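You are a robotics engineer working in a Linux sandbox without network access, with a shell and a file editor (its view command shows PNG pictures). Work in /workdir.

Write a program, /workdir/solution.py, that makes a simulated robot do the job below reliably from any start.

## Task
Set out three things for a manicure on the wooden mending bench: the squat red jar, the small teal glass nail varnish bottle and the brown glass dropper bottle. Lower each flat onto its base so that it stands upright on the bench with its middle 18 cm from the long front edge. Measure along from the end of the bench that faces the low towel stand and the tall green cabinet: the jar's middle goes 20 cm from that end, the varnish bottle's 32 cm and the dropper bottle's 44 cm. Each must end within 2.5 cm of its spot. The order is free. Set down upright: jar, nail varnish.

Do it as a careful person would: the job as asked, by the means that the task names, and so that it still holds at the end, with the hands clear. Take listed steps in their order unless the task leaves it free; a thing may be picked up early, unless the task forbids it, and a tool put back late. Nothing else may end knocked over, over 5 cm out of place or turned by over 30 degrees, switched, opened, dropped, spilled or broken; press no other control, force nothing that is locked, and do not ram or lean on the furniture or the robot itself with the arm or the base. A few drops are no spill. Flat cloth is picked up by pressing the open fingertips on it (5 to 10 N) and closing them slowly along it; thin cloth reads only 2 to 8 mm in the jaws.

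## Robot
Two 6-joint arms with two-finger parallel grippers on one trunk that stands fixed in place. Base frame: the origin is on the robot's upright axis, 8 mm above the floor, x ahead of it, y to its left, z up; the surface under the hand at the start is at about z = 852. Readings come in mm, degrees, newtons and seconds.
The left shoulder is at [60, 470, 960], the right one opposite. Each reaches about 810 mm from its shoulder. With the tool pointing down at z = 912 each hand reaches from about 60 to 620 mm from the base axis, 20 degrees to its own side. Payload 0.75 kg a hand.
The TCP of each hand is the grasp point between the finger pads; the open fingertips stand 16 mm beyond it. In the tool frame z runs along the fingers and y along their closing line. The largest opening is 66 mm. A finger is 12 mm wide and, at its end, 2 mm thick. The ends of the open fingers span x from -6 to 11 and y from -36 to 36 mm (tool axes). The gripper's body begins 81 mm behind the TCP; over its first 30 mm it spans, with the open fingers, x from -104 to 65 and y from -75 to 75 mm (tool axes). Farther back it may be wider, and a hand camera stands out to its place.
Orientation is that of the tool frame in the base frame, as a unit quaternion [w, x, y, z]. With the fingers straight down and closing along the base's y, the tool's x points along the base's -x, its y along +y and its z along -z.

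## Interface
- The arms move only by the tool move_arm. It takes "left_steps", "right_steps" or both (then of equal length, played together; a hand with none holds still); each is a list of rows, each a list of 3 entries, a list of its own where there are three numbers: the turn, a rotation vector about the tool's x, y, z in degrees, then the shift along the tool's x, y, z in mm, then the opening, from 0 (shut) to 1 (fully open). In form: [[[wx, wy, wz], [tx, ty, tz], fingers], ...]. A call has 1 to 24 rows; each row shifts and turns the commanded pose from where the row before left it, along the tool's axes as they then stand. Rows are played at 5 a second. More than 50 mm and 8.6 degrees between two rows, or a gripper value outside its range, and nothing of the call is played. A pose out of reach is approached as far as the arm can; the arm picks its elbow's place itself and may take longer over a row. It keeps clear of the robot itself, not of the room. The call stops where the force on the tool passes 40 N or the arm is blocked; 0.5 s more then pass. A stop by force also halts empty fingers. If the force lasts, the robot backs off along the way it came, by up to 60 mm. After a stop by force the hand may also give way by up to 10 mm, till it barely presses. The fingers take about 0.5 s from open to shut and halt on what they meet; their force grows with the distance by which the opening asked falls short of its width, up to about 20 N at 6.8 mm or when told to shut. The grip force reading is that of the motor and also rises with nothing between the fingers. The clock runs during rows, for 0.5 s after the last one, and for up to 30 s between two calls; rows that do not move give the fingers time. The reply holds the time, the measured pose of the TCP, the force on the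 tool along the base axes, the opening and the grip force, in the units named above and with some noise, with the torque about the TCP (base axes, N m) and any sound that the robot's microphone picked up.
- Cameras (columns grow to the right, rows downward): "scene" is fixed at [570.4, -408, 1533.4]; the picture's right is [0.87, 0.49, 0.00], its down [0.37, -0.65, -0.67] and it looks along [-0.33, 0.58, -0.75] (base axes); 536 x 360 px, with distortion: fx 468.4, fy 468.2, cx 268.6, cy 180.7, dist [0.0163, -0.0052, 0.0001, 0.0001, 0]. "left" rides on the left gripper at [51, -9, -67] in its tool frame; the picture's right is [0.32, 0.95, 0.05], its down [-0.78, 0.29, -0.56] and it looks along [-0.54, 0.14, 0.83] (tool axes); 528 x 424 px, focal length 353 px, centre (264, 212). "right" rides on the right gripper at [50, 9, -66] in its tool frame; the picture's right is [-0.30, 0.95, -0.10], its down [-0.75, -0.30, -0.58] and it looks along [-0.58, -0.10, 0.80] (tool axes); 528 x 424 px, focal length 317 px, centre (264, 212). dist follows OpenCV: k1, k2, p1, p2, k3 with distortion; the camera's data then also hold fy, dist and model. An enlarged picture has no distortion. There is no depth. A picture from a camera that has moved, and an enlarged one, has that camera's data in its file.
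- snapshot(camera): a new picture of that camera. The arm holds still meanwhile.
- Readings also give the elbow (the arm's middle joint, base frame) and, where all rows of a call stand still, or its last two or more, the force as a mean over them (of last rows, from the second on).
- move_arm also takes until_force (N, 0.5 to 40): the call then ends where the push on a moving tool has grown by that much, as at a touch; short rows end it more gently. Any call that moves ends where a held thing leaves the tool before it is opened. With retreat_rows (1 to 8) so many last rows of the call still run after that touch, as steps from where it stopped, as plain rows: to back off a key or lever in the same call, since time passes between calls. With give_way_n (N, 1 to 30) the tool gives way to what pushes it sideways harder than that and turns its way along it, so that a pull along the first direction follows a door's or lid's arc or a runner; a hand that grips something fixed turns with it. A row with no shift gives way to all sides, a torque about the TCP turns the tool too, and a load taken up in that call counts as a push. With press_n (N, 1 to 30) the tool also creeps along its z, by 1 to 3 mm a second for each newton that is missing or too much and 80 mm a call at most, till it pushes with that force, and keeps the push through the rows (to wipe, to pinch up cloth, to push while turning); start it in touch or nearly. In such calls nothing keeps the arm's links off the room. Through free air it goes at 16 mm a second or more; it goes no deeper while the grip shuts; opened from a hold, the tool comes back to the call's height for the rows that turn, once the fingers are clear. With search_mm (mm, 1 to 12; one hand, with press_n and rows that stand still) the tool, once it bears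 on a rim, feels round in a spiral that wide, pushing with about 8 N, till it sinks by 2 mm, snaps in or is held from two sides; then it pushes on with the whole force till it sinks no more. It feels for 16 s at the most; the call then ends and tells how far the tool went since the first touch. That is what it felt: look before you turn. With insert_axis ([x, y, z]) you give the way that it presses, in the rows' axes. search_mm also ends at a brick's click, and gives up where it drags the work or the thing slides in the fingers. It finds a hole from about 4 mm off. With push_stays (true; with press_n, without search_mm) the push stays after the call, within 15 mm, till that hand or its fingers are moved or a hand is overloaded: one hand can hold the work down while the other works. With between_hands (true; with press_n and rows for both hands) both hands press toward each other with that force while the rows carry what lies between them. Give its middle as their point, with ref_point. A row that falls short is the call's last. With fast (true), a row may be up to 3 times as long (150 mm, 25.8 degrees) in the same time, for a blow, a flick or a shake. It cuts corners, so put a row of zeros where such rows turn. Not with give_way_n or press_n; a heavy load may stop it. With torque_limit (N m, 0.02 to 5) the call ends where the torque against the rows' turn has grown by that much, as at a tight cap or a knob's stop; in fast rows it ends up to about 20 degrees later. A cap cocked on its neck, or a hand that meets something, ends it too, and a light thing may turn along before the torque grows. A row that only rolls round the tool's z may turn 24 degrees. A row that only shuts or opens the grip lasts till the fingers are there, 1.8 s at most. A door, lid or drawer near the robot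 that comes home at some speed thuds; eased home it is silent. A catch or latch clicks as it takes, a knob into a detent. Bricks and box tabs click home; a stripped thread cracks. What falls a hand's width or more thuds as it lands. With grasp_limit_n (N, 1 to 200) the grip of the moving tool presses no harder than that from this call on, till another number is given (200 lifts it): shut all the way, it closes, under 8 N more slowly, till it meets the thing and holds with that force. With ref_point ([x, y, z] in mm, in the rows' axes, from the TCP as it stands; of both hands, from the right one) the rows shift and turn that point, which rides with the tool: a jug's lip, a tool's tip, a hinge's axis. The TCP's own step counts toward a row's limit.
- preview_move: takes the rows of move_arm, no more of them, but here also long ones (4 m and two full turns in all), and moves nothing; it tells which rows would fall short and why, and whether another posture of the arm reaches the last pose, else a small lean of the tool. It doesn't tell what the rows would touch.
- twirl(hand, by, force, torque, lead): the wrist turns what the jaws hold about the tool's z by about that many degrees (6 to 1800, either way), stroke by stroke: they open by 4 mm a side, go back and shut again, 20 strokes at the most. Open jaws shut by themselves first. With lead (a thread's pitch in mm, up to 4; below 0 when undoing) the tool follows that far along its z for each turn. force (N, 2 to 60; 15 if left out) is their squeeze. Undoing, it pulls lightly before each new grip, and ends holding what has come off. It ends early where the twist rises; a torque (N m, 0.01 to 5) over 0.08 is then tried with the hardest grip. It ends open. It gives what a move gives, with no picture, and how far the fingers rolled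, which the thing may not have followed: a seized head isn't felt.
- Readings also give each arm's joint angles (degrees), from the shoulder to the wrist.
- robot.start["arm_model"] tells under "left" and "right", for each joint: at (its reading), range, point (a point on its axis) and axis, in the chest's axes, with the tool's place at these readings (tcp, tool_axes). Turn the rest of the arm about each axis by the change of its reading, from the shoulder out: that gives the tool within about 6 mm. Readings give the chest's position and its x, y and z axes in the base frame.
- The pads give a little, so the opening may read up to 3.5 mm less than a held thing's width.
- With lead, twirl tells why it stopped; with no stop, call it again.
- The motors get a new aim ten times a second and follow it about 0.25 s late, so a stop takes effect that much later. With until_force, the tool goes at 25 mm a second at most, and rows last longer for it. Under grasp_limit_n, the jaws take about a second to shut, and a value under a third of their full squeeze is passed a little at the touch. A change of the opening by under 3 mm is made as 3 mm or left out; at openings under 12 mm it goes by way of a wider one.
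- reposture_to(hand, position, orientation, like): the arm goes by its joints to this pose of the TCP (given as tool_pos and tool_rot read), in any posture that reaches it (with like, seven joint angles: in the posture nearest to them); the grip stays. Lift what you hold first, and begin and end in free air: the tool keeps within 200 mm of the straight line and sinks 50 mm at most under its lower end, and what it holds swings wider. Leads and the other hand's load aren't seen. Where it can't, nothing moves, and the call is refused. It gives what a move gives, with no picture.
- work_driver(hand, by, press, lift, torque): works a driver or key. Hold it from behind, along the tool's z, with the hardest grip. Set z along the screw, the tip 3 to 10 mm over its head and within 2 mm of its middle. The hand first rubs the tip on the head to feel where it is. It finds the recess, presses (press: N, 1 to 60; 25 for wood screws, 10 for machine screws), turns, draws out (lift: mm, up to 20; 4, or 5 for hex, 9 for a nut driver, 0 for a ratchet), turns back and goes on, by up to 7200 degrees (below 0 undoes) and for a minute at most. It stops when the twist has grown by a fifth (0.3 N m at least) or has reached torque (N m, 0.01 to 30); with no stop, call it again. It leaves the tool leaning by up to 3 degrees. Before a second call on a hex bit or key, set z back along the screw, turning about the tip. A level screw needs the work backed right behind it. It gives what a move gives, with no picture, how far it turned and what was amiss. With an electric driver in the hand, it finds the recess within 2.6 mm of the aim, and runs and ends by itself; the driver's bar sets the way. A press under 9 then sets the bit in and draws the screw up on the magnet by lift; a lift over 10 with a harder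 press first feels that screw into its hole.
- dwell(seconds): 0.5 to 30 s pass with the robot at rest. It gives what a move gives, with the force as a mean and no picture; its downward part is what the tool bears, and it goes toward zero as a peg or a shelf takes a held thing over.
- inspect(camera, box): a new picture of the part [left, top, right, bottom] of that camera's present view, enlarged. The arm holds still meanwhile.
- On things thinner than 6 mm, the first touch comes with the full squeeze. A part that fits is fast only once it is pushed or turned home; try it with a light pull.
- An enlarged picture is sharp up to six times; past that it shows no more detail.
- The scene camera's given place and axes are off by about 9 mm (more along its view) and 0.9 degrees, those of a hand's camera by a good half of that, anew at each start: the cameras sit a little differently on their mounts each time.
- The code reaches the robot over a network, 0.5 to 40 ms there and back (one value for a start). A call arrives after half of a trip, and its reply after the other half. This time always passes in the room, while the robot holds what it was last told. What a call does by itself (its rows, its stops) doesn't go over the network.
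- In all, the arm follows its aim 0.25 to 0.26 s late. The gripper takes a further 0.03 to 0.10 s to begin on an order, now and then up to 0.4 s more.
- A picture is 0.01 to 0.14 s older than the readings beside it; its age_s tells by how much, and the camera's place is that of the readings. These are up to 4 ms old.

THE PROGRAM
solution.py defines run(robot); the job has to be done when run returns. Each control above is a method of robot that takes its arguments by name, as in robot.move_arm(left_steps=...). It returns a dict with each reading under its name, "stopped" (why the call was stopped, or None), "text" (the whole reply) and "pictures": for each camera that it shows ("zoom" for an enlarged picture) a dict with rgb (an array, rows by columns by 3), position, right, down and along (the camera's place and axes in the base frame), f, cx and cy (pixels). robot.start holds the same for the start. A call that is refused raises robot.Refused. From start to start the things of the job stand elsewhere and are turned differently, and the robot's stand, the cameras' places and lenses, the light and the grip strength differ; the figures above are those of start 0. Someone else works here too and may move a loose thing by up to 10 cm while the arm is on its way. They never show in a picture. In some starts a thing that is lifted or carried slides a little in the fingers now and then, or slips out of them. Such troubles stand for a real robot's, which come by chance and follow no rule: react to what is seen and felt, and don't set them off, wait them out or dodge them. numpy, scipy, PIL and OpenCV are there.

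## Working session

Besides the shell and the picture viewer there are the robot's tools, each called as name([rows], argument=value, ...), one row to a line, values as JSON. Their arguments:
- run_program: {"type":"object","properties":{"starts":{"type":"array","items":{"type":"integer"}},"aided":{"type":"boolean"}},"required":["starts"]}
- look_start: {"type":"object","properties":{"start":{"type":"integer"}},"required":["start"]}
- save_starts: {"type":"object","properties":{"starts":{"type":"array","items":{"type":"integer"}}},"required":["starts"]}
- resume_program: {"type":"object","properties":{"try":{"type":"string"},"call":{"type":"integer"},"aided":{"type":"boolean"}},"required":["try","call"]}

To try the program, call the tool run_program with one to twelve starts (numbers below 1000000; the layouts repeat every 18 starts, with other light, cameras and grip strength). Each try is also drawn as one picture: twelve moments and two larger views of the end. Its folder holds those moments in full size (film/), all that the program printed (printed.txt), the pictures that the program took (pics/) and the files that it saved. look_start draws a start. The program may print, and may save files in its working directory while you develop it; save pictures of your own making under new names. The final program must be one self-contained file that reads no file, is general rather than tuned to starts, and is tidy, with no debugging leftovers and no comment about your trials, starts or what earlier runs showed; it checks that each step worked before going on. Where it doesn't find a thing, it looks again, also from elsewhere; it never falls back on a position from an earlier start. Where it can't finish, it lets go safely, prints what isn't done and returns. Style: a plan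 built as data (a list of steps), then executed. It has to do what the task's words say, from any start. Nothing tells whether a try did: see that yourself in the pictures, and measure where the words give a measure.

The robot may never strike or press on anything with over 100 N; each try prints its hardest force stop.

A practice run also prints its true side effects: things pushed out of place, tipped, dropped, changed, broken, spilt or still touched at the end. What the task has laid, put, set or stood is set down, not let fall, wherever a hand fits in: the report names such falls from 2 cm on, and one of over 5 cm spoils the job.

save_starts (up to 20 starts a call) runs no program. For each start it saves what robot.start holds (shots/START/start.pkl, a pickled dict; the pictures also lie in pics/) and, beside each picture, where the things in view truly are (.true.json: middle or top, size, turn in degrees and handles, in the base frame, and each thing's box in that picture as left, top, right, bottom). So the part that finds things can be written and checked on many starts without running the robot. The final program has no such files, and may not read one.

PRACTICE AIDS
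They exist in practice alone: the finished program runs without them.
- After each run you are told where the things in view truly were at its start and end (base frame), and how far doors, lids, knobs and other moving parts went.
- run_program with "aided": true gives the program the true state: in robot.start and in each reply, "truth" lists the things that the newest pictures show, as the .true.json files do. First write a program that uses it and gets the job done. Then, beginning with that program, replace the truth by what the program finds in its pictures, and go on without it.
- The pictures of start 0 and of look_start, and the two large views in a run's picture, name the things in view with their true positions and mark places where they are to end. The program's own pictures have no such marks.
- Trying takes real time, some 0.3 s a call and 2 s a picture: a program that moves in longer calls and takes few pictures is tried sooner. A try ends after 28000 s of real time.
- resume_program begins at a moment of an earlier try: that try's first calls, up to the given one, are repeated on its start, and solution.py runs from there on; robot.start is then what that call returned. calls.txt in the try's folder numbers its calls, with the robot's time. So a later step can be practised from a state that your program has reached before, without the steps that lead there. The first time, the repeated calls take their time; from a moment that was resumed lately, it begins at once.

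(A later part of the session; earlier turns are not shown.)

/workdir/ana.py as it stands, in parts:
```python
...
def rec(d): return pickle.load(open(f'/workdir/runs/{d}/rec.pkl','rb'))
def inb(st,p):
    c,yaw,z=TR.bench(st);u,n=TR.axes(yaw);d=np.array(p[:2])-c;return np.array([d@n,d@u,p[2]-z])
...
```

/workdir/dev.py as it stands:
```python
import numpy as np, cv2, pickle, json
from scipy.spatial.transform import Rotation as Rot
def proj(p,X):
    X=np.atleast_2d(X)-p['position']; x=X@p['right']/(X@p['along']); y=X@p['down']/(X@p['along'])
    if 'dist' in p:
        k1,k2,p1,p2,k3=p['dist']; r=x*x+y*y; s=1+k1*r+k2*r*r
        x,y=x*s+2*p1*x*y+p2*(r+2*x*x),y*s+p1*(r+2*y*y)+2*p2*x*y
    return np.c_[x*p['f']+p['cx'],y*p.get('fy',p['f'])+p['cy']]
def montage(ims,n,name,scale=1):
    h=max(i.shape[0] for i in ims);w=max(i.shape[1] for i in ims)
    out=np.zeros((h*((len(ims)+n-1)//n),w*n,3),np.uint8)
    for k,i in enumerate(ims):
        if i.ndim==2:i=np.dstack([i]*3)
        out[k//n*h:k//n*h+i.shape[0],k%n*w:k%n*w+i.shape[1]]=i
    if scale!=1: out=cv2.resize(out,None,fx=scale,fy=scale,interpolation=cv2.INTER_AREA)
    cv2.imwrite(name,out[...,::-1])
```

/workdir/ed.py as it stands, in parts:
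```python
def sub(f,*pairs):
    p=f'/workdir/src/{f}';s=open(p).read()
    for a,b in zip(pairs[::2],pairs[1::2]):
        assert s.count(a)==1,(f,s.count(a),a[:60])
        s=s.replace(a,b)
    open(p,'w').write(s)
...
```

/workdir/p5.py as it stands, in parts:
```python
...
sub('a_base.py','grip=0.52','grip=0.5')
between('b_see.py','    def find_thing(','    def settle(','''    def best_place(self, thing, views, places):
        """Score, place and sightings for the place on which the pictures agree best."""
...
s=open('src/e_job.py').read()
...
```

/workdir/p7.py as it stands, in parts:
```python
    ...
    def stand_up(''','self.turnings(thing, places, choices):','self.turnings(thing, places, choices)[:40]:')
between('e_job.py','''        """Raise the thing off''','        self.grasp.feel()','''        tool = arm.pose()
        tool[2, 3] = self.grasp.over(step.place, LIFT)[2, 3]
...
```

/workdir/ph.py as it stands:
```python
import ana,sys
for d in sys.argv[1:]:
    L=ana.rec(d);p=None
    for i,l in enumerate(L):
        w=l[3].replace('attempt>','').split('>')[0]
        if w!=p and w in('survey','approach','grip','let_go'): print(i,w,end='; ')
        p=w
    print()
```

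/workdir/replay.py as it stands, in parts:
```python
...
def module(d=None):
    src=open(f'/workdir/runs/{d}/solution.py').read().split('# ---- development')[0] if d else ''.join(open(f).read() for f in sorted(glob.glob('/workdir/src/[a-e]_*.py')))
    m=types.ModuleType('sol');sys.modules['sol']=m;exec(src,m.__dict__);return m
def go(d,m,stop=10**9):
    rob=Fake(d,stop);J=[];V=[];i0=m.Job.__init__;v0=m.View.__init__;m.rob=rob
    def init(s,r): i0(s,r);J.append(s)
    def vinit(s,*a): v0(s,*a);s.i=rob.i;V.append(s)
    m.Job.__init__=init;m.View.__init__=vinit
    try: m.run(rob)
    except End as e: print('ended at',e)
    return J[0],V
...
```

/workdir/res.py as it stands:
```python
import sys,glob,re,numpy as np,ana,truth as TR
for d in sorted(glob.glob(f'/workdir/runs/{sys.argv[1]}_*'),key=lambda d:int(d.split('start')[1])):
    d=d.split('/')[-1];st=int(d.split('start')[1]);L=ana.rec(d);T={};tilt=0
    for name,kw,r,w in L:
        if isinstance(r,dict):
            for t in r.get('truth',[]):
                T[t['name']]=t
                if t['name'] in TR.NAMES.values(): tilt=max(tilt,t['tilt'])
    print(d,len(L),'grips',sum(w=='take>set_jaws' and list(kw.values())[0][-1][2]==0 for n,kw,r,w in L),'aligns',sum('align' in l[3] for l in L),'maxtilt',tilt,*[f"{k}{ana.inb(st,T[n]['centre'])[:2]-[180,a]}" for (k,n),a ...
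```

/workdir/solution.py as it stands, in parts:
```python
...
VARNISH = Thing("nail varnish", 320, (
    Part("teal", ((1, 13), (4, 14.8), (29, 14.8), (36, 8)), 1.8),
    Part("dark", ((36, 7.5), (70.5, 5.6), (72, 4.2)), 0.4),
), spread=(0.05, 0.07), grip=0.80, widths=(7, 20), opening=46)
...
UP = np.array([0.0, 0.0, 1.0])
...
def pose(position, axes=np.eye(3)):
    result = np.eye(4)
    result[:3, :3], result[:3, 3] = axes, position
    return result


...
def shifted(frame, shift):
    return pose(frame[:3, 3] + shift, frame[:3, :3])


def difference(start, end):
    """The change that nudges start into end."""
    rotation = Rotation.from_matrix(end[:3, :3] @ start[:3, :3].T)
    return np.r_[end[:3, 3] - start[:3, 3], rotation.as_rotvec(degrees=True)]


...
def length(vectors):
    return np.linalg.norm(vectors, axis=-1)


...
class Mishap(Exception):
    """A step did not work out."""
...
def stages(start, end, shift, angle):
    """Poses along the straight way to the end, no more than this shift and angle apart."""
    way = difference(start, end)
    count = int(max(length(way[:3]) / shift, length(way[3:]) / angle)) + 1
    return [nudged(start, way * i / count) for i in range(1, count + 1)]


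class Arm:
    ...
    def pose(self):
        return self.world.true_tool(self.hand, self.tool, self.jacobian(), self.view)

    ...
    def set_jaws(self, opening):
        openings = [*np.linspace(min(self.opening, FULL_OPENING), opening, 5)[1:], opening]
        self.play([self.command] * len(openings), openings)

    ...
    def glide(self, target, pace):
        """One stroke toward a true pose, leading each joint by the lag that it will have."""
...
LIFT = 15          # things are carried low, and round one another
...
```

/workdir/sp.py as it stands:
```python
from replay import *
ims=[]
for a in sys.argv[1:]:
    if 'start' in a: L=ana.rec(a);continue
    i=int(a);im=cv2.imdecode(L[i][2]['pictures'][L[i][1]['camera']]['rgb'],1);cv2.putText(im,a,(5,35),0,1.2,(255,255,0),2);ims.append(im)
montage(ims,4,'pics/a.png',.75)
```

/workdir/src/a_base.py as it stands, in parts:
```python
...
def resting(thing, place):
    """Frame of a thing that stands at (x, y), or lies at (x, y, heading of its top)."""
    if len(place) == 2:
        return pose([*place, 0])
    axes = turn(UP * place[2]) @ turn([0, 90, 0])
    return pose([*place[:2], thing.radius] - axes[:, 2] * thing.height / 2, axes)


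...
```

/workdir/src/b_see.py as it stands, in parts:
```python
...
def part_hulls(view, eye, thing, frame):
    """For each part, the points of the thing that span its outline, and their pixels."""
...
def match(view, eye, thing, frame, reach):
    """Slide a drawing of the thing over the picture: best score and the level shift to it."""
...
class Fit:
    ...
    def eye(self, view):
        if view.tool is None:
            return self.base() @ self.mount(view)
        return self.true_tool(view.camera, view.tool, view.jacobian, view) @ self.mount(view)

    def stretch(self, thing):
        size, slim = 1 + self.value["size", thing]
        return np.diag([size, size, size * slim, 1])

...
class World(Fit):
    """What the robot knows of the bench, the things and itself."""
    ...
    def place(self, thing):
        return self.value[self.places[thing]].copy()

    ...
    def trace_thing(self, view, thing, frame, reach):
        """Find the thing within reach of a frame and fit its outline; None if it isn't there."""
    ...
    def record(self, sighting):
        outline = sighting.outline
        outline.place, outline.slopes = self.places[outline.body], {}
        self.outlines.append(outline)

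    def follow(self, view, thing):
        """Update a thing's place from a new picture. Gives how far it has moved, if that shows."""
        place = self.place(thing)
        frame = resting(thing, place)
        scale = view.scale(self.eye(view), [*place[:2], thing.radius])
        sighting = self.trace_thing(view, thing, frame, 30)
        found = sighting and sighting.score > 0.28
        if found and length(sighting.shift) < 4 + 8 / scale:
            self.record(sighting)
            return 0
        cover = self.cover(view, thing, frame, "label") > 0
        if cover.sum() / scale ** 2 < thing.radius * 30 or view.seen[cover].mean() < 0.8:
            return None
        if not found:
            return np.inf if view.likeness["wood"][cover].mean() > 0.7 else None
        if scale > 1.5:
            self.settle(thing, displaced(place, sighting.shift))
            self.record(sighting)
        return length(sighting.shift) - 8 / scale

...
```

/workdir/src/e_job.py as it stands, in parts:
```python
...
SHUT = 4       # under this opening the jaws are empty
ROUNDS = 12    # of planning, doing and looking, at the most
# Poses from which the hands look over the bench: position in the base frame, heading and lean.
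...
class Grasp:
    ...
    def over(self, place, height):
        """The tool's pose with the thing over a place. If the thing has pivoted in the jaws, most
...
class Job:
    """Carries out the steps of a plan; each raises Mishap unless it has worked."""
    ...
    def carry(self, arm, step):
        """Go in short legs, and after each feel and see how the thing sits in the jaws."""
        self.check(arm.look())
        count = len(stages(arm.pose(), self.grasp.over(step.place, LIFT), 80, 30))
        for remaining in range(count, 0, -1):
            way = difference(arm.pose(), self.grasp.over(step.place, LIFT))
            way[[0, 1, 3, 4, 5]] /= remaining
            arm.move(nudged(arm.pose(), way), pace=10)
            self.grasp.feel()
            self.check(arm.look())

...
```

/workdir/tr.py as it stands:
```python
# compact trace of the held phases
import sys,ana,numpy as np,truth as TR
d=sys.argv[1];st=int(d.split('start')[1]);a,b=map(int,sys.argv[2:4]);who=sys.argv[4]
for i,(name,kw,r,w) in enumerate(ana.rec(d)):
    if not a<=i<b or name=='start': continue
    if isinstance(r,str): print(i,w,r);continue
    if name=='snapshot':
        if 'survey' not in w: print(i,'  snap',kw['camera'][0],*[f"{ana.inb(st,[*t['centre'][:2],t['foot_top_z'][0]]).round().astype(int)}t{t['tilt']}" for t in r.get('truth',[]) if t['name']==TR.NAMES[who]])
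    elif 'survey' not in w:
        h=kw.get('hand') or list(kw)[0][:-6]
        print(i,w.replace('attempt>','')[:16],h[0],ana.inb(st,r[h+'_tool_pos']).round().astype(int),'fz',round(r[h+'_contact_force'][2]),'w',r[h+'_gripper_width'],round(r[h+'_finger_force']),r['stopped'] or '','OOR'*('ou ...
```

run_program(starts=[39,40,43,44,45,46,47,49,54,70], aided=true)

```text
start 39: the program ran to its end; ended at 319 s after 269 calls; force stops 0; side effects: none; picture: runs/020_start39/film.png
truly, at the start (base frame, mm): face scrub jar middle [394.0, 137.0, 885.0], turned 13.0 degrees; nail varnish middle [387.0, 221.0, 888.0], turned -2.0 degrees; dropper bottle middle [399.0, 54.0, 899.0], turned -7.0 degrees; folded glasses middle [581.0, 218.0, 874.0], turned -83.0 degrees; battery middle [569.0, -43.0, 860.0], turned -78.0 degrees; battery middle [571.0, -118.0, 860.0], turned -73.0 degrees; lint roller middle [596.0, 378.0, 879.0], turned -168.0 degrees; battery middle [609.0, -42.0, 860.0], turned -88.0 degrees; bangle middle [617.0, 61.0, 859.0], turned 140.0 degrees; battery middle [611.0, -117.0, 860.0], turned -83.0 degrees
truly, at the end (base frame, mm): face scrub jar middle [414.0, -117.0, 885.0], turned 13.0 degrees; nail varnish middle [407.0, 0.0, 888.0], turned 2.0 degrees; dropper bottle middle [402.0, 123.0, 899.0], turned -7.0 degrees; lint roller middle [596.0, 378.0, 879.0], turned -168.0 degrees; sewing tape measure middle [540.0, 502.0, 861.0], turned -118.0 degrees; folded glasses middle [581.0, 218.0, 874.0], turned -83.0 degrees
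truly, parts that move: battery test button slides from 0 (shut) to 3 (open) mm: -0 at the start, -0 to -0 on the way, -0 at the end; ultrasonic cleaner button slides from 0 (shut) to 3 (open) mm: -0 at the start, -0 to -0 on the way, -0 at the end; top right bench drawer slides from 0 (shut) to 408 (open) mm: 0 at the start, 0 to 0 on the way, 0 at the end; battery charger front contact spring slides from 0 (shut) to 4 (open) mm: -0 at the start, -0 to -0 on the way, -0 at the end; battery charger middle contact spring slides from 0 (shut) to 4 (open) mm: -0 at the start, -0 to -0 on the way, -0 at the end; second right bench drawer slides from 0 (shut) to 408 (open) mm: 0 at the start, 0 to 0 on the way, 0 at the end; battery tester front contact spring slides from 0 (shut) to 4 (open) mm: -0 at the start, -0 to -0 on the way, -0 at the end; label print button slides from 0 (shut) to 3 (open) mm: -0 at the start, -0 to -0 on the way, -0 at the end
approach: the jar is not where it was
let_go: the jar is not where it was
calls 270 cpu 61

start 40: the program ran to its end; ended at 274 s after 231 calls; force stops 0; side effects: none; picture: runs/020_start40/film.png
truly, at the start (base frame, mm): face scrub jar middle [353.0, -61.0, 890.0], turned 33.0 degrees; nail varnish middle [436.0, 76.0, 893.0], turned -136.0 degrees; dropper bottle middle [395.0, -263.0, 904.0], turned 14.0 degrees; battery middle [561.0, -198.0, 865.0], turned -75.0 degrees; bangle middle [550.0, 7.0, 864.0], turned -180.0 degrees; battery middle [560.0, -123.0, 865.0], turned -80.0 degrees; battery middle [601.0, -197.0, 865.0], turned -85.0 degrees; folded glasses middle [579.0, 138.0, 879.0], turned -85.0 degrees; battery middle [600.0, -122.0, 865.0], turned -90.0 degrees;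 battery test button middle [683.0, -282.0, 881.0], slid to -0.0 (shut 0.0, open 3.0); lint roller middle [599.0, 298.0, 884.0], turned -170.0 degrees; battery tester middle [714.0, -282.0, 873.0], turned -90.0 degrees
truly, at the end (base frame, mm): face scrub jar middle [401.0, -193.0, 890.0], turned 35.0 degrees; nail varnish middle [403.0, -74.0, 893.0], turned -139.0 degrees; dropper bottle middle [398.0, 50.0, 904.0], turned 19.0 degrees; sewing tape measure middle [546.0, 423.0, 866.0], turned -120.0 degrees; lint roller middle [599.0, 298.0, 884.0], turned -170.0 degrees; empty bobbin middle [578.0, 553.0, 864.0], turned -180.0 degrees; battery middle [561.0, -198.0, 865.0], turned -75.0 degrees; battery middle [601.0, -197.0, 865.0], turned -85.0 degrees; battery test button middle [683.0, -282.0, 881.0], slid to -0.0 (shut 0.0, open 3.0)
truly, parts that move: battery test button slides from 0 (shut) to 3 (open) mm: -0 at the start, -0 to -0 on the way, -0 at the end; battery tester front contact spring slides from 0 (shut) to 4 (open) mm: -0 at the start, -0 to -0 on the way, -0 at the end; top right bench drawer slides from 0 (shut) to 408 (open) mm: 0 at the start, 0 to 0 on the way, 0 at the end; battery charger front contact spring slides from 0 (shut) to 4 (open) mm: -0 at the start, -0 to -0 on the way, -0 at the end; ultrasonic cleaner button slides from 0 (shut) to 3 (open) mm: -0 at the start, -0 to -0 on the way, -0 at the end; battery charger middle contact spring slides from 0 (shut) to 4 (open) mm: -0 at the start, -0 to -0 on the way, -0 at the end; second right bench drawer slides from 0 (shut) to 408 (open) mm: 0 at the start, 0 to 0 on the way, 0 at the end
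calls 232 cpu 50

start 43: the program ran to its end; ended at 227 s after 199 calls; force stops 0; side effects: none; picture: runs/020_start43/film.png
truly, at the start (base frame, mm): face scrub jar middle [290.0, 134.0, 891.0], turned -158.0 degrees; mending bench top [515.0, 758.0, 861.0], turned -89.0 degrees; nail varnish middle [454.0, 83.0, 900.0], turned 119.0 degrees; dropper bottle middle [294.0, -89.0, 907.0], turned -7.0 degrees; battery middle [565.0, -122.0, 868.0], turned -79.0 degrees; battery middle [566.0, -197.0, 868.0], turned -74.0 degrees; bangle middle [554.0, 8.0, 867.0], turned -179.0 degrees; battery middle [605.0, -121.0, 868.0], turned -89.0 degrees; battery middle [606.0, -196.0, 868.0], turned -84.0 degrees; folded glasses middle [582.0, 138.0, 882.0], turned -84.0 degrees; lint roller middle [600.0, 298.0, 887.0], turned -169.0 degrees; top right bench drawer middle [462.0, -143.0, 709.0], slid to 0.0 (shut 0.0, open 408.0); battery test button middle [689.0, -281.0, 884.0], slid to -0.0 (shut 0.0, open 3.0)
truly, at the end (base frame, mm): face scrub jar middle [407.0, -193.0, 891.0], turned -158.0 degrees; mending bench top [515.0, 758.0, 861.0], turned -89.0 degrees; nail varnish middle [406.0, -73.0, 900.0], turned 119.0 degrees; dropper bottle middle [404.0, 49.0, 907.0], turned -7.0 degrees; thread spool middle [517.0, 548.0, 886.0], turned -179.0 degrees; sewing tape measure middle [546.0, 424.0, 869.0], turned -119.0 degrees; thread spool middle [517.0, 588.0, 886.0], turned -179.0 degrees; lint roller middle [600.0, 298.0, 887.0], turned -169.0 degrees; empty bobbin middle [577.0, 553.0, 867.0], turned -179.0 degrees; empty bobbin middle [577.0, 588.0, 867.0], turned -179.0 degrees; battery middle [566.0, -197.0, 868.0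], turned -74.0 degrees; battery middle [606.0, -196.0, 868.0], turned -84.0 degrees; size tab middle [546.0, 698.0, 862.0], turned -99.0 degrees; battery test button middle [689.0, -281.0, 884.0], slid to -0.0 (shut 0.0, open 3.0)
truly, parts that move: top right bench drawer slides from 0 (shut) to 408 (open) mm: 0 at the start, 0 to 0 on the way, 0 at the end; battery test button slides from 0 (shut) to 3 (open) mm: -0 at the start, -0 to -0 on the way, -0 at the end; label print button slides from 0 (shut) to 3 (open) mm: -0 at the start, -0 to -0 on the way, -0 at the end; ultrasonic cleaner button slides from 0 (shut) to 3 (open) mm: -0 at the start, -0 to -0 on the way, -0 at the end; battery charger front contact spring slides from 0 (shut) to 4 (open) mm: -0 at the start, -0 to -0 on the way, -0 at the end; battery tester front contact spring slides from 0 (shut) to 4 (open) mm: -0 at the start, -0 to -0 on the way, -0 at the end
calls 200 cpu 37

start 44: the program ran to its end; ended at 225 s after 198 calls; force stops 0; side effects: none; picture: runs/020_start44/film.png
truly, at the start (base frame, mm): face scrub jar middle [362.0, 14.0, 883.0], turned 13.0 degrees; mending bench top [499.0, 824.0, 853.0], turned -89.0 degrees; nail varnish middle [463.0, 174.0, 892.0], turned 50.0 degrees; dropper bottle middle [278.0, -160.0, 899.0], turned 107.0 degrees; folded glasses middle [574.0, 206.0, 874.0], turned -84.0 degrees; bangle middle [547.0, 75.0, 859.0], turned -179.0 degrees; battery middle [562.0, -129.0, 860.0], turned -74.0 degrees; battery middle [560.0, -54.0, 860.0], turned -79.0 degrees; lint roller middle [590.0, 366.0, 879.0], turned -169.0 degrees; battery middle [602.0, -128.0, 860.0], turned -84.0 degrees; battery middle [600.0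, -53.0, 860.0], turned -89.0 degrees; ultrasonic cleaner button middle [713.0, 129.0, 883.0], slid to -0.0 (shut 0.0, open 3.0)
truly, at the end (base frame, mm): face scrub jar middle [404.0, -128.0, 883.0], turned 13.0 degrees; mending bench top [499.0, 824.0, 853.0], turned -89.0 degrees; nail varnish middle [401.0, -9.0, 892.0], turned 51.0 degrees; dropper bottle middle [396.0, 108.0, 899.0], turned 108.0 degrees; lint roller middle [590.0, 366.0, 879.0], turned -169.0 degrees; sewing tape measure middle [534.0, 491.0, 861.0], turned -119.0 degrees; thread spool middle [504.0, 614.0, 878.0], turned -179.0 degrees; thread spool middle [503.0, 654.0, 878.0], turned -179.0 degrees; empty bobbin middle [564.0, 621.0, 859.0], turned -179.0 degrees; folded glasses middle [574.0, 206.0, 874.0], turned -84.0 degrees; empty bobbin middle [563.0, 656.0, 859.0], turned -179.0 degrees
truly, parts that move: ultrasonic cleaner button slides from 0 (shut) to 3 (open) mm: -0 at the start, -0 to -0 on the way, -0 at the end; battery test button slides from 0 (shut) to 3 (open) mm: -0 at the start, -0 to -0 on the way, -0 at the end; top right bench drawer slides from 0 (shut) to 408 (open) mm: 0 at the start, 0 to 0 on the way, 0 at the end; label print button slides from 0 (shut) to 3 (open) mm: -0 at the start, -0 to -0 on the way, -0 at the end; battery charger front contact spring slides from 0 (shut) to 4 (open) mm: -0 at the start, -0 to -0 on the way, -0 at the end; second right bench drawer slides from 0 (shut) to 408 (open) mm: 0 at the start, 0 to 0 on the way, 0 at the end; battery tester front contact spring slides from 0 (shut) to 4 (open) mm: -0 at the start, -0 to -0 on the way, -0 at the end
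calls 199 cpu 35

start 45: the program ran to its end; ended at 459 s after 374 calls; force stops 0; side effects: none; picture: runs/020_start45/film.png
truly, at the start (base frame, mm): face scrub jar middle [489.0, 62.0, 892.0], turned 68.0 degrees; mending bench top [499.0, 837.0, 860.0], turned -87.0 degrees; nail varnish middle [437.0, 212.0, 894.0], turned 167.0 degrees; dropper bottle middle [358.0, -191.0, 906.0], turned 126.0 degrees; bangle middle [573.0, 90.0, 866.0], turned -177.0 degrees; folded glasses middle [595.0, 221.0, 881.0], turned -82.0 degrees; battery middle [595.0, -114.0, 867.0], turned -72.0 degrees; battery middle [590.0, -40.0, 867.0], turned -77.0 degrees; battery middle [635.0, -112.0, 867.0], turned -82.0 degrees; battery middle [630.0, -37.0, 867.0], turned -87.0 degrees; lint roller middle [606.0, 382.0, 886.0], turned -167.0 degrees
truly, at the end (base frame, mm): face scrub jar middle [436.0, -119.0, 892.0], turned 68.0 degrees; mending bench top [499.0, 837.0, 860.0], turned -87.0 degrees; nail varnish middle [430.0, -4.0, 894.0], turned 168.0 degrees; dropper bottle middle [420.0, 122.0, 906.0], turned 126.0 degrees; lint roller middle [606.0, 382.0, 886.0], turned -167.0 degrees; sewing tape measure middle [546.0, 504.0, 868.0], turned -117.0 degrees; thread spool middle [511.0, 627.0, 885.0], turned -177.0 degrees; thread spool middle [509.0, 667.0, 885.0], turned -177.0 degrees; folded glasses middle [595.0, 221.0, 881.0], turned -82.0 degrees; empty bobbin middle [571.0, 636.0, 866.0], turned -177.0 degrees; empty bobbin middle [569.0, 670.0, 866.0], turned -177.0 degrees
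truly, parts that move: battery test button slides from 0 (shut) to 3 (open) mm: -0 at the start, -0 to -0 on the way, -0 at the end; ultrasonic cleaner button slides from 0 (shut) to 3 (open) mm: -0 at the start, -0 to -0 on the way, -0 at the end; label print button slides from 0 (shut) to 3 (open) mm: -0 at the start, -0 to -0 on the way, -0 at the end; top right bench drawer slides from 0 (shut) to 408 (open) mm: 0 at the start, 0 to 0 on the way, 0 at the end; second right bench drawer slides from 0 (shut) to 408 (open) mm: 0 at the start, 0 to 0 on the way, 0 at the end; battery tester front contact spring slides from 0 (shut) to 4 (open) mm: -0 at the start, -0 to -0 on the way, -0 at the end; battery charger front contact spring slides from 0 (shut) to 4 (open) mm: -0 at the start, -0 to -0 on the way, -0 at the end
approach: the jar is not where it was
let_go: the jar is not where it was
carry: the jar has slid in the jaws
calls 375 cpu 92

start 46: the program ran to its end; ended at 230 s after 204 calls; force stops 0; side effects: none; picture: runs/020_start46/film.png
truly, at the start (base frame, mm): face scrub jar middle [289.0, 114.0, 890.0], turned -44.0 degrees; nail varnish middle [409.0, 223.0, 892.0], turned -179.0 degrees; dropper bottle middle [369.0, -48.0, 903.0], turned 25.0 degrees; folded glasses middle [590.0, 187.0, 878.0], turned -84.0 degrees; battery middle [576.0, -73.0, 864.0], turned -79.0 degrees; lint roller middle [606.0, 347.0, 883.0], turned -169.0 degrees; battery middle [577.0, -148.0, 864.0], turned -74.0 degrees; bangle middle [599.0, 36.0, 863.0], turned -139.0 degrees; battery middle [616.0, -72.0, 864.0], turned -89.0 degrees; battery middle [617.0, -147.0, 864.0], turned -84.0 degrees; sewing tape measure middle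 [550.0, 472.0, 865.0], turned -119.0 degrees
truly, at the end (base frame, mm): face scrub jar middle [422.0, -147.0, 890.0], turned -44.0 degrees; nail varnish middle [417.0, -29.0, 892.0], turned -179.0 degrees; dropper bottle middle [415.0, 96.0, 903.0], turned 23.0 degrees; sewing tape measure middle [550.0, 472.0, 865.0], turned -119.0 degrees; lint roller middle [606.0, 347.0, 883.0], turned -169.0 degrees; folded glasses middle [590.0, 187.0, 878.0], turned -84.0 degrees
truly, parts that move: battery test button slides from 0 (shut) to 3 (open) mm: -0 at the start, -0 to -0 on the way, -0 at the end; ultrasonic cleaner button slides from 0 (shut) to 3 (open) mm: -0 at the start, -0 to -0 on the way, -0 at the end; top right bench drawer slides from 0 (shut) to 408 (open) mm: 0 at the start, 0 to 0 on the way, 0 at the end; second right bench drawer slides from 0 (shut) to 408 (open) mm: 0 at the start, 0 to 0 on the way, 0 at the end; battery tester front contact spring slides from 0 (shut) to 4 (open) mm: -0 at the start, -0 to -0 on the way, -0 at the end; label print button slides from 0 (shut) to 3 (open) mm: -0 at the start, -0 to -0 on the way, -0 at the end
calls 205 cpu 41

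start 47: the program ran to its end; ended at 219 s after 194 calls; force stops 0; side effects: none; picture: runs/020_start47/film.png
truly, at the start (base frame, mm): face scrub jar middle [351.0, -93.0, 881.0], turned -42.0 degrees; nail varnish middle [533.0, 162.0, 884.0], turned -167.0 degrees; dropper bottle middle [458.0, -77.0, 897.0], turned -160.0 degrees; battery middle [545.0, -57.0, 857.0], turned -70.0 degrees; battery middle [577.0, -154.0, 857.0], turned -75.0 degrees; bangle middle [569.0, 51.0, 857.0], turned 180.0 degrees; folded glasses middle [600.0, 181.0, 872.0], turned -85.0 degrees; battery middle [618.0, -79.0, 857.0], turned -90.0 degrees; battery middle [617.0, -154.0, 857.0], turned -85.0 degrees; lint roller middle [621.0, 341.0, 877.0], turned -170.0 degrees
truly, at the end (base frame, mm): face scrub jar middle [417.0, -149.0, 881.0], turned -42.0 degrees; nail varnish middle [420.0, -29.0, 884.0], turned -166.0 degrees; dropper bottle middle [415.0, 95.0, 897.0], turned -161.0 degrees; sewing tape measure middle [569.0, 467.0, 858.0], turned -120.0 degrees; lint roller middle [621.0, 341.0, 877.0], turned -170.0 degrees; thread spool middle [543.0, 591.0, 876.0], turned 180.0 degrees; thread spool middle [543.0, 631.0, 876.0], turned 180.0 degrees; empty bobbin middle [603.0, 596.0, 857.0], turned 180.0 degrees; empty bobbin middle [603.0, 631.0, 857.0], turned 180.0 degrees; folded glasses middle [600.0, 181.0, 872.0], turned -85.0 degrees
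truly, parts that move: battery test button slides from 0 (shut) to 3 (open) mm: -0 at the start, -0 to -0 on the way, -0 at the end; top right bench drawer slides from 0 (shut) to 408 (open) mm: 0 at the start, 0 to 0 on the way, 0 at the end; ultrasonic cleaner button slides from 0 (shut) to 3 (open) mm: -0 at the start, -0 to -0 on the way, -0 at the end; battery charger front contact spring slides from 0 (shut) to 4 (open) mm: -0 at the start, -0 to -0 on the way, -0 at the end; battery charger middle contact spring slides from 0 (shut) to 4 (open) mm: -0 at the start, -0 to -0 on the way, -0 at the end; battery charger back contact spring slides from 0 (shut) to 4 (open) mm: -0 at the start, -0 to -0 on the way, -0 at the end; battery tester front contact spring slides from 0 (shut) to 4 (open) mm: -0 at the start, -0 to -0 on the way, -0 at the end; second right bench drawer slides from 0 (shut) to 408 (open) mm: 0 at the start, 0 to 0 on the way, 0 at the end
calls 195 cpu 42

start 49: the program ran to its end; ended at 230 s after 205 calls; force stops 0; side effects: none; picture: runs/020_start49/film.png
truly, at the start (base frame, mm): face scrub jar middle [317.0, 145.0, 882.0], turned 105.0 degrees; nail varnish middle [545.0, 213.0, 889.0], turned 178.0 degrees; dropper bottle middle [313.0, -32.0, 896.0], turned -8.0 degrees; folded glasses middle [625.0, 151.0, 871.0], turned -91.0 degrees; bangle middle [581.0, 25.0, 856.0], turned 174.0 degrees; battery middle [568.0, -180.0, 857.0], turned -81.0 degrees; battery middle [577.0, -105.0, 857.0], turned -86.0 degrees; lint roller middle [663.0, 308.0, 876.0], turned -176.0 degrees; battery middle [608.0, -184.0, 857.0], turned -91.0 degrees; battery middle [616.0, -110.0, 857.0], turned -96.0 degrees
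truly, at the end (base frame, mm): face scrub jar middle [412.0, -156.0, 882.0], turned 103.0 degrees; mending bench top [634.0, 774.0, 850.0], turned -96.0 degrees; nail varnish middle [426.0, -41.0, 889.0], turned 178.0 degrees; dropper bottle middle [437.0, 83.0, 896.0], turned -8.0 degrees; thread spool middle [611.0, 565.0, 875.0], turned 174.0 degrees; sewing tape measure middle [624.0, 439.0, 858.0], turned -126.0 degrees; lint roller middle [663.0, 308.0, 876.0], turned -176.0 degrees; thread spool middle [615.0, 605.0, 875.0], turned 174.0 degrees; battery middle [568.0, -180.0, 857.0], turned -81.0 degrees; battery test button middle [680.0, -278.0, 874.0], slid to -0.0 (shut 0.0, open 3.0)
truly, parts that move: battery test button slides from 0 (shut) to 3 (open) mm: -0 at the start, -0 to -0 on the way, -0 at the end; ultrasonic cleaner button slides from 0 (shut) to 3 (open) mm: -0 at the start, -0 to -0 on the way, -0 at the end; label print button slides from 0 (shut) to 3 (open) mm: -0 at the start, -0 to -0 on the way, -0 at the end; label text dial turns from 0 (shut) to 180 (open) degrees: 0 at the start, 0 to 0 on the way, 0 at the end; label printer switch turns from -10 (shut) to 10 (open) degrees: -10 at the start, -10 to -10 on the way, -10 at the end; battery tester front contact spring slides from 0 (shut) to 4 (open) mm: -0 at the start, -0 to -0 on the way, -0 at the end
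calls 206 cpu 36

start 54: the program ran to its end; ended at 881 s after 646 calls; force stops 0; side effects: none; picture: runs/020_start54/film.png
truly, at the start (base frame, mm): face scrub jar middle [432.0, 153.0, 885.0], turned 11.0 degrees; mending bench top [478.0, 829.0, 852.0], turned -85.0 degrees; nail varnish middle [498.0, 129.0, 889.0], turned -76.0 degrees; dropper bottle middle [360.0, -166.0, 897.0], turned 121.0 degrees; folded glasses middle [593.0, 217.0, 872.0], turned -80.0 degrees; battery middle [602.0, -119.0, 858.0], turned -70.0 degrees; battery middle [596.0, -44.0, 858.0], turned -75.0 degrees; bangle middle [592.0, 51.0, 857.0], turned 148.0 degrees; battery middle [642.0, -115.0, 858.0], turned -80.0 degrees; battery middle [635.0, -41.0, 858.0], turned -85.0 degrees; lint roller middle [598.0, 378.0, 877.0], turned -165.0 degrees; ultrasonic cleaner button middle [736.0, 149.0, 881.0], slid to -0.0 (shut 0.0, open 3.0); battery test button middle [731.0, -193.0, 875.0], slid to -0.0 (shut 0.0, open 3.0)
truly, at the end (base frame, mm): face scrub jar middle [443.0, -124.0, 885.0], turned 12.0 degrees; mending bench top [478.0, 829.0, 852.0], turned -85.0 degrees; nail varnish middle [434.0, -8.0, 889.0], turned -73.0 degrees; dropper bottle middle [421.0, 112.0, 897.0], turned 121.0 degrees; lint roller middle [598.0, 378.0, 877.0], turned -165.0 degrees; sewing tape measure middle [535.0, 498.0, 859.0], turned -115.0 degrees; thread spool middle [496.0, 620.0, 876.0], turned -175.0 degrees; thread spool middle [493.0, 660.0, 876.0], turned -175.0 degrees; empty bobbin middle [556.0, 630.0, 857.0], turned -175.0 degrees; folded glasses middle [593.0, 217.0, 872.0], turned -80.0 degrees; empty bobbin middle [553.0, 665.0,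 857.0], turned -175.0 degrees
truly, parts that move: ultrasonic cleaner button slides from 0 (shut) to 3 (open) mm: -0 at the start, -0 to -0 on the way, -0 at the end; battery test button slides from 0 (shut) to 3 (open) mm: -0 at the start, -0 to -0 on the way, -0 at the end; top right bench drawer slides from 0 (shut) to 408 (open) mm: 0 at the start, 0 to 0 on the way, 0 at the end; battery tester front contact spring slides from 0 (shut) to 4 (open) mm: -0 at the start, -0 to -0 on the way, -0 at the end; label print button slides from 0 (shut) to 3 (open) mm: -0 at the start, -0 to -0 on the way, -0 at the end; battery charger front contact spring slides from 0 (shut) to 4 (open) mm: -0 at the start, -0 to -0 on the way, -0 at the end; second right bench drawer slides from 0 (shut) to 408 (open) mm: 0 at the start, 0 to 0 on the way, 0 at the end
approach: the jar is not where it was
carry: stopped in row 6 (left hand): the held thing left the tool; the commanded pose is now the measured one
approach: the nail varnish is not seen from close by
approach: the nail varnish is not seen from close by
carry: the nail varnish has slid in the jaws
carry: the nail varnish has slid in the jaws
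calls 647 cpu 305

start 70: the program ran to its end; ended at 229 s after 207 calls; force stops 0; side effects: none; picture: runs/020_start70/film.png
truly, at the start (base frame, mm): face scrub jar middle [466.0, 39.0, 887.0], turned 62.0 degrees; nail varnish middle [341.0, 223.0, 894.0], turned -79.0 degrees; dropper bottle middle [417.0, -86.0, 902.0], turned 157.0 degrees; battery middle [576.0, -91.0, 863.0], turned -81.0 degrees; battery middle [575.0, -166.0, 863.0], turned -76.0 degrees; folded glasses middle [600.0, 168.0, 877.0], turned -86.0 degrees; battery middle [616.0, -92.0, 863.0], turned -91.0 degrees; battery middle [615.0, -167.0, 863.0], turned -86.0 degrees; lint roller middle [622.0, 328.0, 882.0], turned -171.0 degrees; bangle middle [635.0, 39.0, 862.0], turned 153.0 degrees
truly, at the end (base frame, mm): face scrub jar middle [419.0, -158.0, 887.0], turned 62.0 degrees; nail varnish middle [421.0, -40.0, 894.0], turned -79.0 degrees; dropper bottle middle [420.0, 81.0, 902.0], turned 156.0 degrees; sewing tape measure middle [571.0, 454.0, 864.0], turned -121.0 degrees; thread spool middle [545.0, 579.0, 881.0], turned 179.0 degrees; lint roller middle [622.0, 328.0, 882.0], turned -171.0 degrees; empty bobbin middle [605.0, 583.0, 862.0], turned 179.0 degrees; battery middle [575.0, -166.0, 863.0], turned -76.0 degrees; folded glasses middle [600.0, 168.0, 877.0], turned -86.0 degrees
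truly, parts that move: battery test button slides from 0 (shut) to 3 (open) mm: -0 at the start, -0 to -0 on the way, -0 at the end; ultrasonic cleaner button slides from 0 (shut) to 3 (open) mm: -0 at the start, -0 to -0 on the way, -0 at the end; top right bench drawer slides from 0 (shut) to 408 (open) mm: 0 at the start, 0 to 0 on the way, 0 at the end; battery tester front contact spring slides from 0 (shut) to 4 (open) mm: -0 at the start, -0 to -0 on the way, -0 at the end; battery charger front contact spring slides from 0 (shut) to 4 (open) mm: -0 at the start, -0 to -0 on the way, -0 at the end
calls 208 cpu 39
```

```bash
cd /workdir && python res.py 020; python ph.py 020_start39 020_start45 020_start54; cat > ch.py <<'E'
# changes in the true poses
import sys,ana,numpy as np,truth as TR
d=sys.argv[1];st=int(d.split('start')[1]);P={}
for i,(name,kw,r,w) in enumerate(ana.rec(d)):
    if isinstance(r,dict):
        for t in r.get('truth',[]):
            if t['name']==TR.NAMES[sys.argv[2]]:
                p=np.r_[ana.inb(st,[*t['centre'][:2],t['foot_top_z'][0]]),t['tilt']]
                if abs(p-P.get(0,0)).max()>2.5: print(i,w.split('>')[0][:4],*p.round().astype(int),end='; ');P[0]=p
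print()
E
python ch.py 020_start39 jar; python ch.py 020_start45 jar; python ch.py 020_start54 varnish
```

```text
020_start39 270 grips 0 aligns 0 maxtilt 1 jar[3.  0.7] varnish[-0.5 -2.1] dropper[-1.7  1. ]
020_start40 232 grips 0 aligns 6 maxtilt 6 jar[0.3 0.1] varnish[ 2.8 -0.9] dropper[-1.7  3.1]
020_start43 200 grips 0 aligns 0 maxtilt 2 jar[1.1 0.9] varnish[1.5 0.9] dropper[1.  2.9]
020_start44 199 grips 0 aligns 4 maxtilt 1 jar[ 2.2 -0.2] varnish[ 2.  -1.2] dropper[-0.2 -4.1]
020_start45 375 grips 0 aligns 0 maxtilt 4 jar[ 1.3 -0.4] varnish[ 2.  -5.3] dropper[-0.6  1.1]
020_start46 205 grips 0 aligns 1 maxtilt 1 jar[4.7 0.3] varnish[ 2.4 -1.6] dropper[3.2 3.4]
020_start47 195 grips 0 aligns 1 maxtilt 1 jar[-0.3 -1.3] varnish[ 1.8 -1.3] dropper[-4.1  2.7]
020_start49 206 grips 0 aligns 1 maxtilt 2 jar[2.1 1.3] varnish[ 3.3 -2.9] dropper[0.5 1.6]
020_start54 647 grips 0 aligns 3 maxtilt 93 jar[1.  3.8] varnish[2.2 0.2] dropper[-0.1  0.9]
020_start70 208 grips 0 aligns 1 maxtilt 5 jar[3.9 1. ] varnish[ 4.2 -0.9] dropper[1.5 0. ]
1 survey; 20 approach; 32 let_go; 41 survey; 60 approach; 75 grip; 97 let_go; 108 approach; 124 grip; 140 let_go; 151 approach; 168 grip; 190 let_go; 201 approach; 216 grip; 241 let_go; 251 survey; 
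1 survey; 20 approach; 31 let_go; 40 survey; 59 approach; 74 grip; 95 let_go; 106 approach; 122 grip; 137 let_go; 147 survey; 166 approach; 182 grip; 198 let_go; 208 approach; 223 grip; 246 let_go; 257 approach; 272 grip; 295 let_go; 306 approach; 323 grip; 345 let_go; 356 survey; 
1 survey; 20 approach; 29 let_go; 37 survey; 56 approach; 71 grip; 90 let_go; 101 approach; 118 grip; 141 let_go; 152 approach; 167 grip; 174 let_go; 183 survey; 202 approach; 215 let_go; 225 survey; 244 approach; 257 let_go; 267 survey; 286 approach; 304 grip; 329 let_go; 341 approach; 359 grip; 384 let_go; 396 survey; 415 approach; 431 grip; 449 let_go; 459 survey; 478 approach; 494 grip; 506 let_go; 516 survey; 535 approach; 551 grip; 569 let_go; 580 approach; 598 grip; 617 let_go; 628 survey; 
0  171 455 0 0; 30 appr 222 486 0 0; 32 let_ 247 502 0 0; 77 lift 248 501 14 0; 81 carr 218 481 14 0; 82 carr 186 462 16 0; 84 carr 155 444 16 0; 85 carr 124 423 14 0; 87 carr 92 404 14 0; 88 carr 61 386 14 0; 90 lowe 61 386 10 0; 91 lowe 60 386 4 0; 93 lowe 61 385 0 0; 170 lift 62 385 12 1; 174 carr 82 354 14 1; 175 carr 102 323 14 1; 177 carr 121 293 12 1; 178 carr 142 262 14 1; 180 carr 162 231 14 1; 181 carr 182 202 16 1; 183 lowe 182 200 12 1; 184 lowe 182 199 4 1; 185 lowe 181 199 0 1; 
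0  245 377 0 0; 29 appr 241 408 0 0; 30 appr 239 418 0 0; 31 let_ 231 473 0 0; 76 lift 230 472 12 0; 80 carr 207 446 12 2; 81 carr 181 421 10 2; 83 carr 157 395 10 2; 84 carr 133 370 12 2; 86 carr 110 342 12 2; 87 carr 86 317 14 1; 89 lowe 83 316 10 1; 90 lowe 82 317 2 1; 124 lift 82 318 16 0; 128 carr 109 291 6 0; 129 carr 134 264 2 4; 131 lowe 133 264 8 1; 132 lowe 134 263 0 1; 184 lift 135 262 12 1; 188 carr 158 232 16 0; 189 carr 181 200 14 0; 191 lowe 180 199 10 0; 192 lowe 180 199 4 0; 193 lowe 180 199 0 0; 
0  258 451 0 0; 169 lift 257 451 14 1; 173 carr 262 373 -2 88; 306 lift 262 373 12 88; 310 carr 248 392 16 88; 311 carr 231 411 16 88; 313 carr 216 429 16 88; 314 carr 199 447 14 88; 316 carr 183 465 14 88; 317 carr 165 480 14 88; 320 lowe 164 479 6 88; 321 lowe 164 479 2 88; 323 lowe 163 479 0 88; 324 lowe 163 478 0 91; 329 let_ 164 479 -2 88; 361 lift 164 479 28 88; 362 lift 164 478 60 88; 366 carr 166 484 46 77; 367 carr 165 487 34 67; 369 carr 164 489 22 55; 370 carr 164 491 14 44; 372 carr 163 491 6 33; 373 carr 163 489 2 21; 375 carr 163 486 0 10; 376 carr 164 481 4 2; 379 lowe 167 480 0 3; 384 let_ 167 478 0 0; 433 lift 167 478 16 1; 437 carr 169 450 14 2; 438 carr 169 425 0 5; 440 lowe 169 425 16 7; 441 lowe 169 425 8 7; 443 lowe 169 425 4 7; 444 lowe 169 425 0 8; 449 let_ 171 429 0 0; 500 lowe 173 428 4 4; 501 lowe 173 426 0 3; 506 let_ 174 425 0 0; 553 lift 173 425 14 1; 557 carr 174 399 14 1; 558 carr 177 373 14 1; 560 carr 178 346 14 1; 561 carr 179 319 14 1; 563 lowe 179 319 10 1; 564 lowe 181 320 2 1; 565 lowe 181 320 0 1; 
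```

```bash
cd /workdir && python tr.py 020_start54 166 178 varnish | cut -c1-90; python - <<'E'
import ana,numpy as np
from scipy.spatial.transform import Rotation as R
L=ana.rec('020_start54');r=L[173][2];print([l for l in r['text'].split('\n') if not l.startswith(('left_','right_','chest'))],len(L[173][1]['left_steps']))
w,x,y,z=r['left_tool_rot'];print(R.from_quat([x,y,z,w]).as_matrix()[:,2])
print([i for i in range(202,258) if L[i][0]=='snapshot' and 'appr' in L[i][3]])
E
python sp.py 020_start54 172 179 209 212 214 251 254 256 2>&1 | tail -1
```

```text
166   snap l [258 451   0]t0
167 grip>set_jaws l [261 452  64] fz -1 w 13.2 25  
168   snap l [257 451   0]t1
169 lift>move>glide l [261 452  78] fz -10 w 13.2 25  
170   snap s [257 451  14]t1
171   snap r [257 451  14]t1
172   snap l [257 451  14]t1
173 carry>move>glide l [241 420  78] fz -2 w 0.0 20 stopped in row 6 (left hand): the held
174 let_go>move>glid l [237 428 114] fz 1 w 0.0 20  
175 let_go>move>glid l [232 437 134] fz 0 w 0.0 20  
176 let_go>move>glid l [227 446 153] fz -10 w 0.0 20  
177 let_go>move>glid l [219 452 174] fz -9 w 0.0 20  
['time: 213.2', "left joints allow a turn about the tool's z of: [150.0, -190.0]", 'stopped in row 6 (left hand): the held thing left the tool; the commanded pose is now the measured one'] 6
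[ 0.2 -0.4 -0.9]
[209, 212, 214, 251, 254, 256]
KeyError: 'camera'
```

```bash
cd /workdir && python sp.py 020_start54 172 209 212 214 251 254 256 303; cat > f4.py <<'E'
from replay import *
d=sys.argv[1];I=list(map(int,sys.argv[2:]));m=module(d);f0=m.World.follow;ims=[]
def follow(W,v,t):
    if m.rob.i in I and t is m.VARNISH:
        fr=m.resting(t,W.place(t));s=W.trace_thing(v,t,fr,30)
        im=np.clip(v.rgb*1.2+(1-v.seen[...,None])*[0,0,90],0,255).astype(np.uint8).copy()
        for _,px in m.part_hulls(v,W.eye(v),t,fr@W.stretch(t)): cv2.polylines(im,[px.round().astype(np.int32)],True,(0,255,0),1)
        ims.append(im);ims.append((np.dstack([v.likeness['dark'],v.likeness['teal'],v.likeness['teal']])*255).astype(np.uint8))
        print(m.rob.i,W.place(t),s and (s.score,s.shift),m.match(v,W.eye(v),t,fr@W.stretch(t),30))
    return f0(W,v,t)
m.World.follow=follow;go(d,m,max(I)+1);montage(ims,6,'pics/b.png',.5)
E
python f4.py 020_start54 209 212 214 251 254 256 | tail -9
```

```text
209 [260.8 374.8 280.5] (np.float64(0.19789773650125822), array([ 0.7, -5.1,  0. ])) (0.43036629878329913, array([ 3.6, -8.3,  0. ]))
212 [260.8 374.8 280.5] (np.float64(0.3129495729957349), array([ 0.8, -5.3,  0. ])) (0.5451913833618165, array([ 3. , -6.2,  0. ]))
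214 [260.8 374.8 280.9] (np.float64(0.22301466689150556), array([ 0.7, -3.9,  0. ])) (0.4264290258488131, array([ 2.6, -5. ,  0. ]))
approach: the nail varnish is not seen from close by
251 [261.  375.  280.3] (np.float64(0.27416673757508003), array([ 0.9, -5.5,  0. ])) (0.5428280003588637, array([ 3.3, -4.2,  0. ]))
254 [261.  375.  280.3] (np.float64(0.2591048200273406), array([ 0.7, -4.4,  0. ])) (0.4804017755236327, array([ 3.5, -7.4,  0. ]))
256 [261.  375.  280.3] (np.float64(0.2639866609503025), array([ 0.7, -3.7,  0. ])) (0.4638051550361334, array([ 3.2, -6.4,  0. ]))
approach: the nail varnish is not seen from close by
ended at 257
```

View /workdir/pics/b.png

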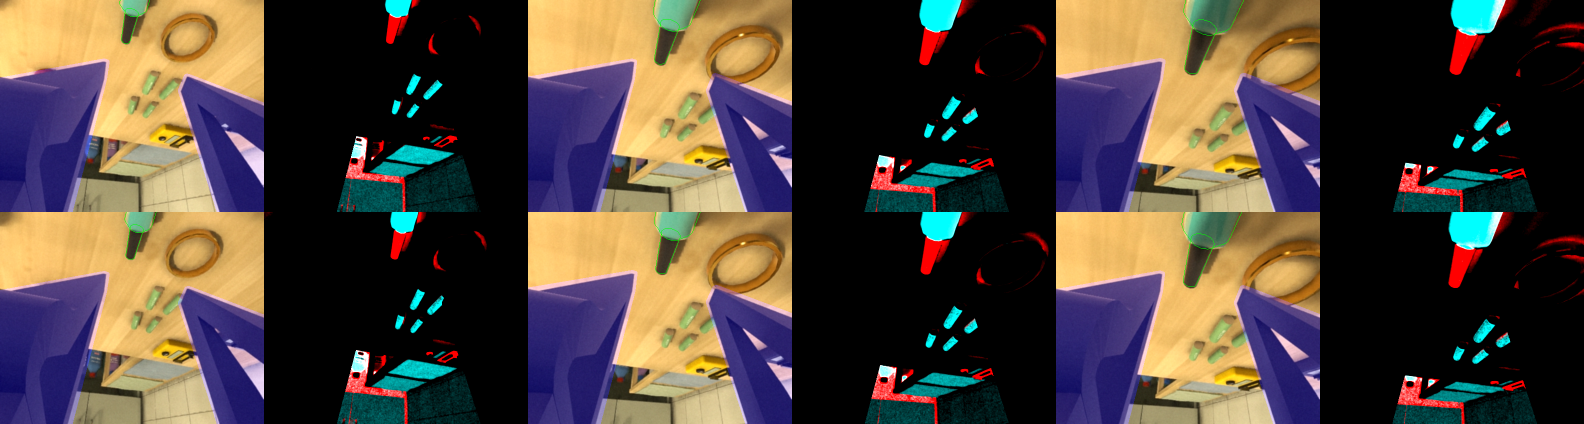

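```bash
cd /workdir && python - <<'E'
from ed import sub,between
sub('b_see.py','''        if found and length(sighting.shift) < 4 + 8 / scale:
            self.record(sighting)
            return 0
''','''        if sighting and length(sighting.shift) < 4 + 8 / scale:
            if found:
                self.record(sighting)
            return 0
''')
sub('e_job.py','''        count = len(stages(arm.pose(), self.grasp.over(step.place, LIFT), 80, 30))
        for remaining in range(count, 0, -1):
            way = difference(arm.pose(), self.grasp.over(step.place, LIFT))
''','''        end = self.grasp.over(step.place, LIFT)
        turning = length(difference(arm.pose(), end)[3:]) > 45
        height = LIFT + 10 if turning else LIFT
        for remaining in range(len(stages(arm.pose(), end, 80, 30)), 0, -1):
            way = difference(arm.pose(), self.grasp.over(step.place, height))
''','ROUNDS = 12 ','ROUNDS = 16 ')
E
cat > inject.py <<'E'

_carry = Job.carry; _done = set()
def carry(self, arm, step):
    if step.thing is not VARNISH and step.thing not in _done:
        _done.add(step.thing)
        way = step.place[:2] - self.grasp.place()[:2]
        way = np.r_[way / length(way), 0]
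        side = arm.pose()[:3, 1] * np.sign(arm.pose()[:3, 1] @ way)
        arm.jaws = arm.opening + 3.2
        arm.glide(shifted(arm.pose(), 35 * way + 25 * side + 6 * UP), 10)
        arm.set_jaws(0)
        raise Mishap('injected ' + step.thing.name + ' %.0f' % arm.opening)
    _carry(self, arm, step)
Job.carry = carry
E
./build.sh; cat inject.py >> solution.py
```

```text
1417 solution.py
```

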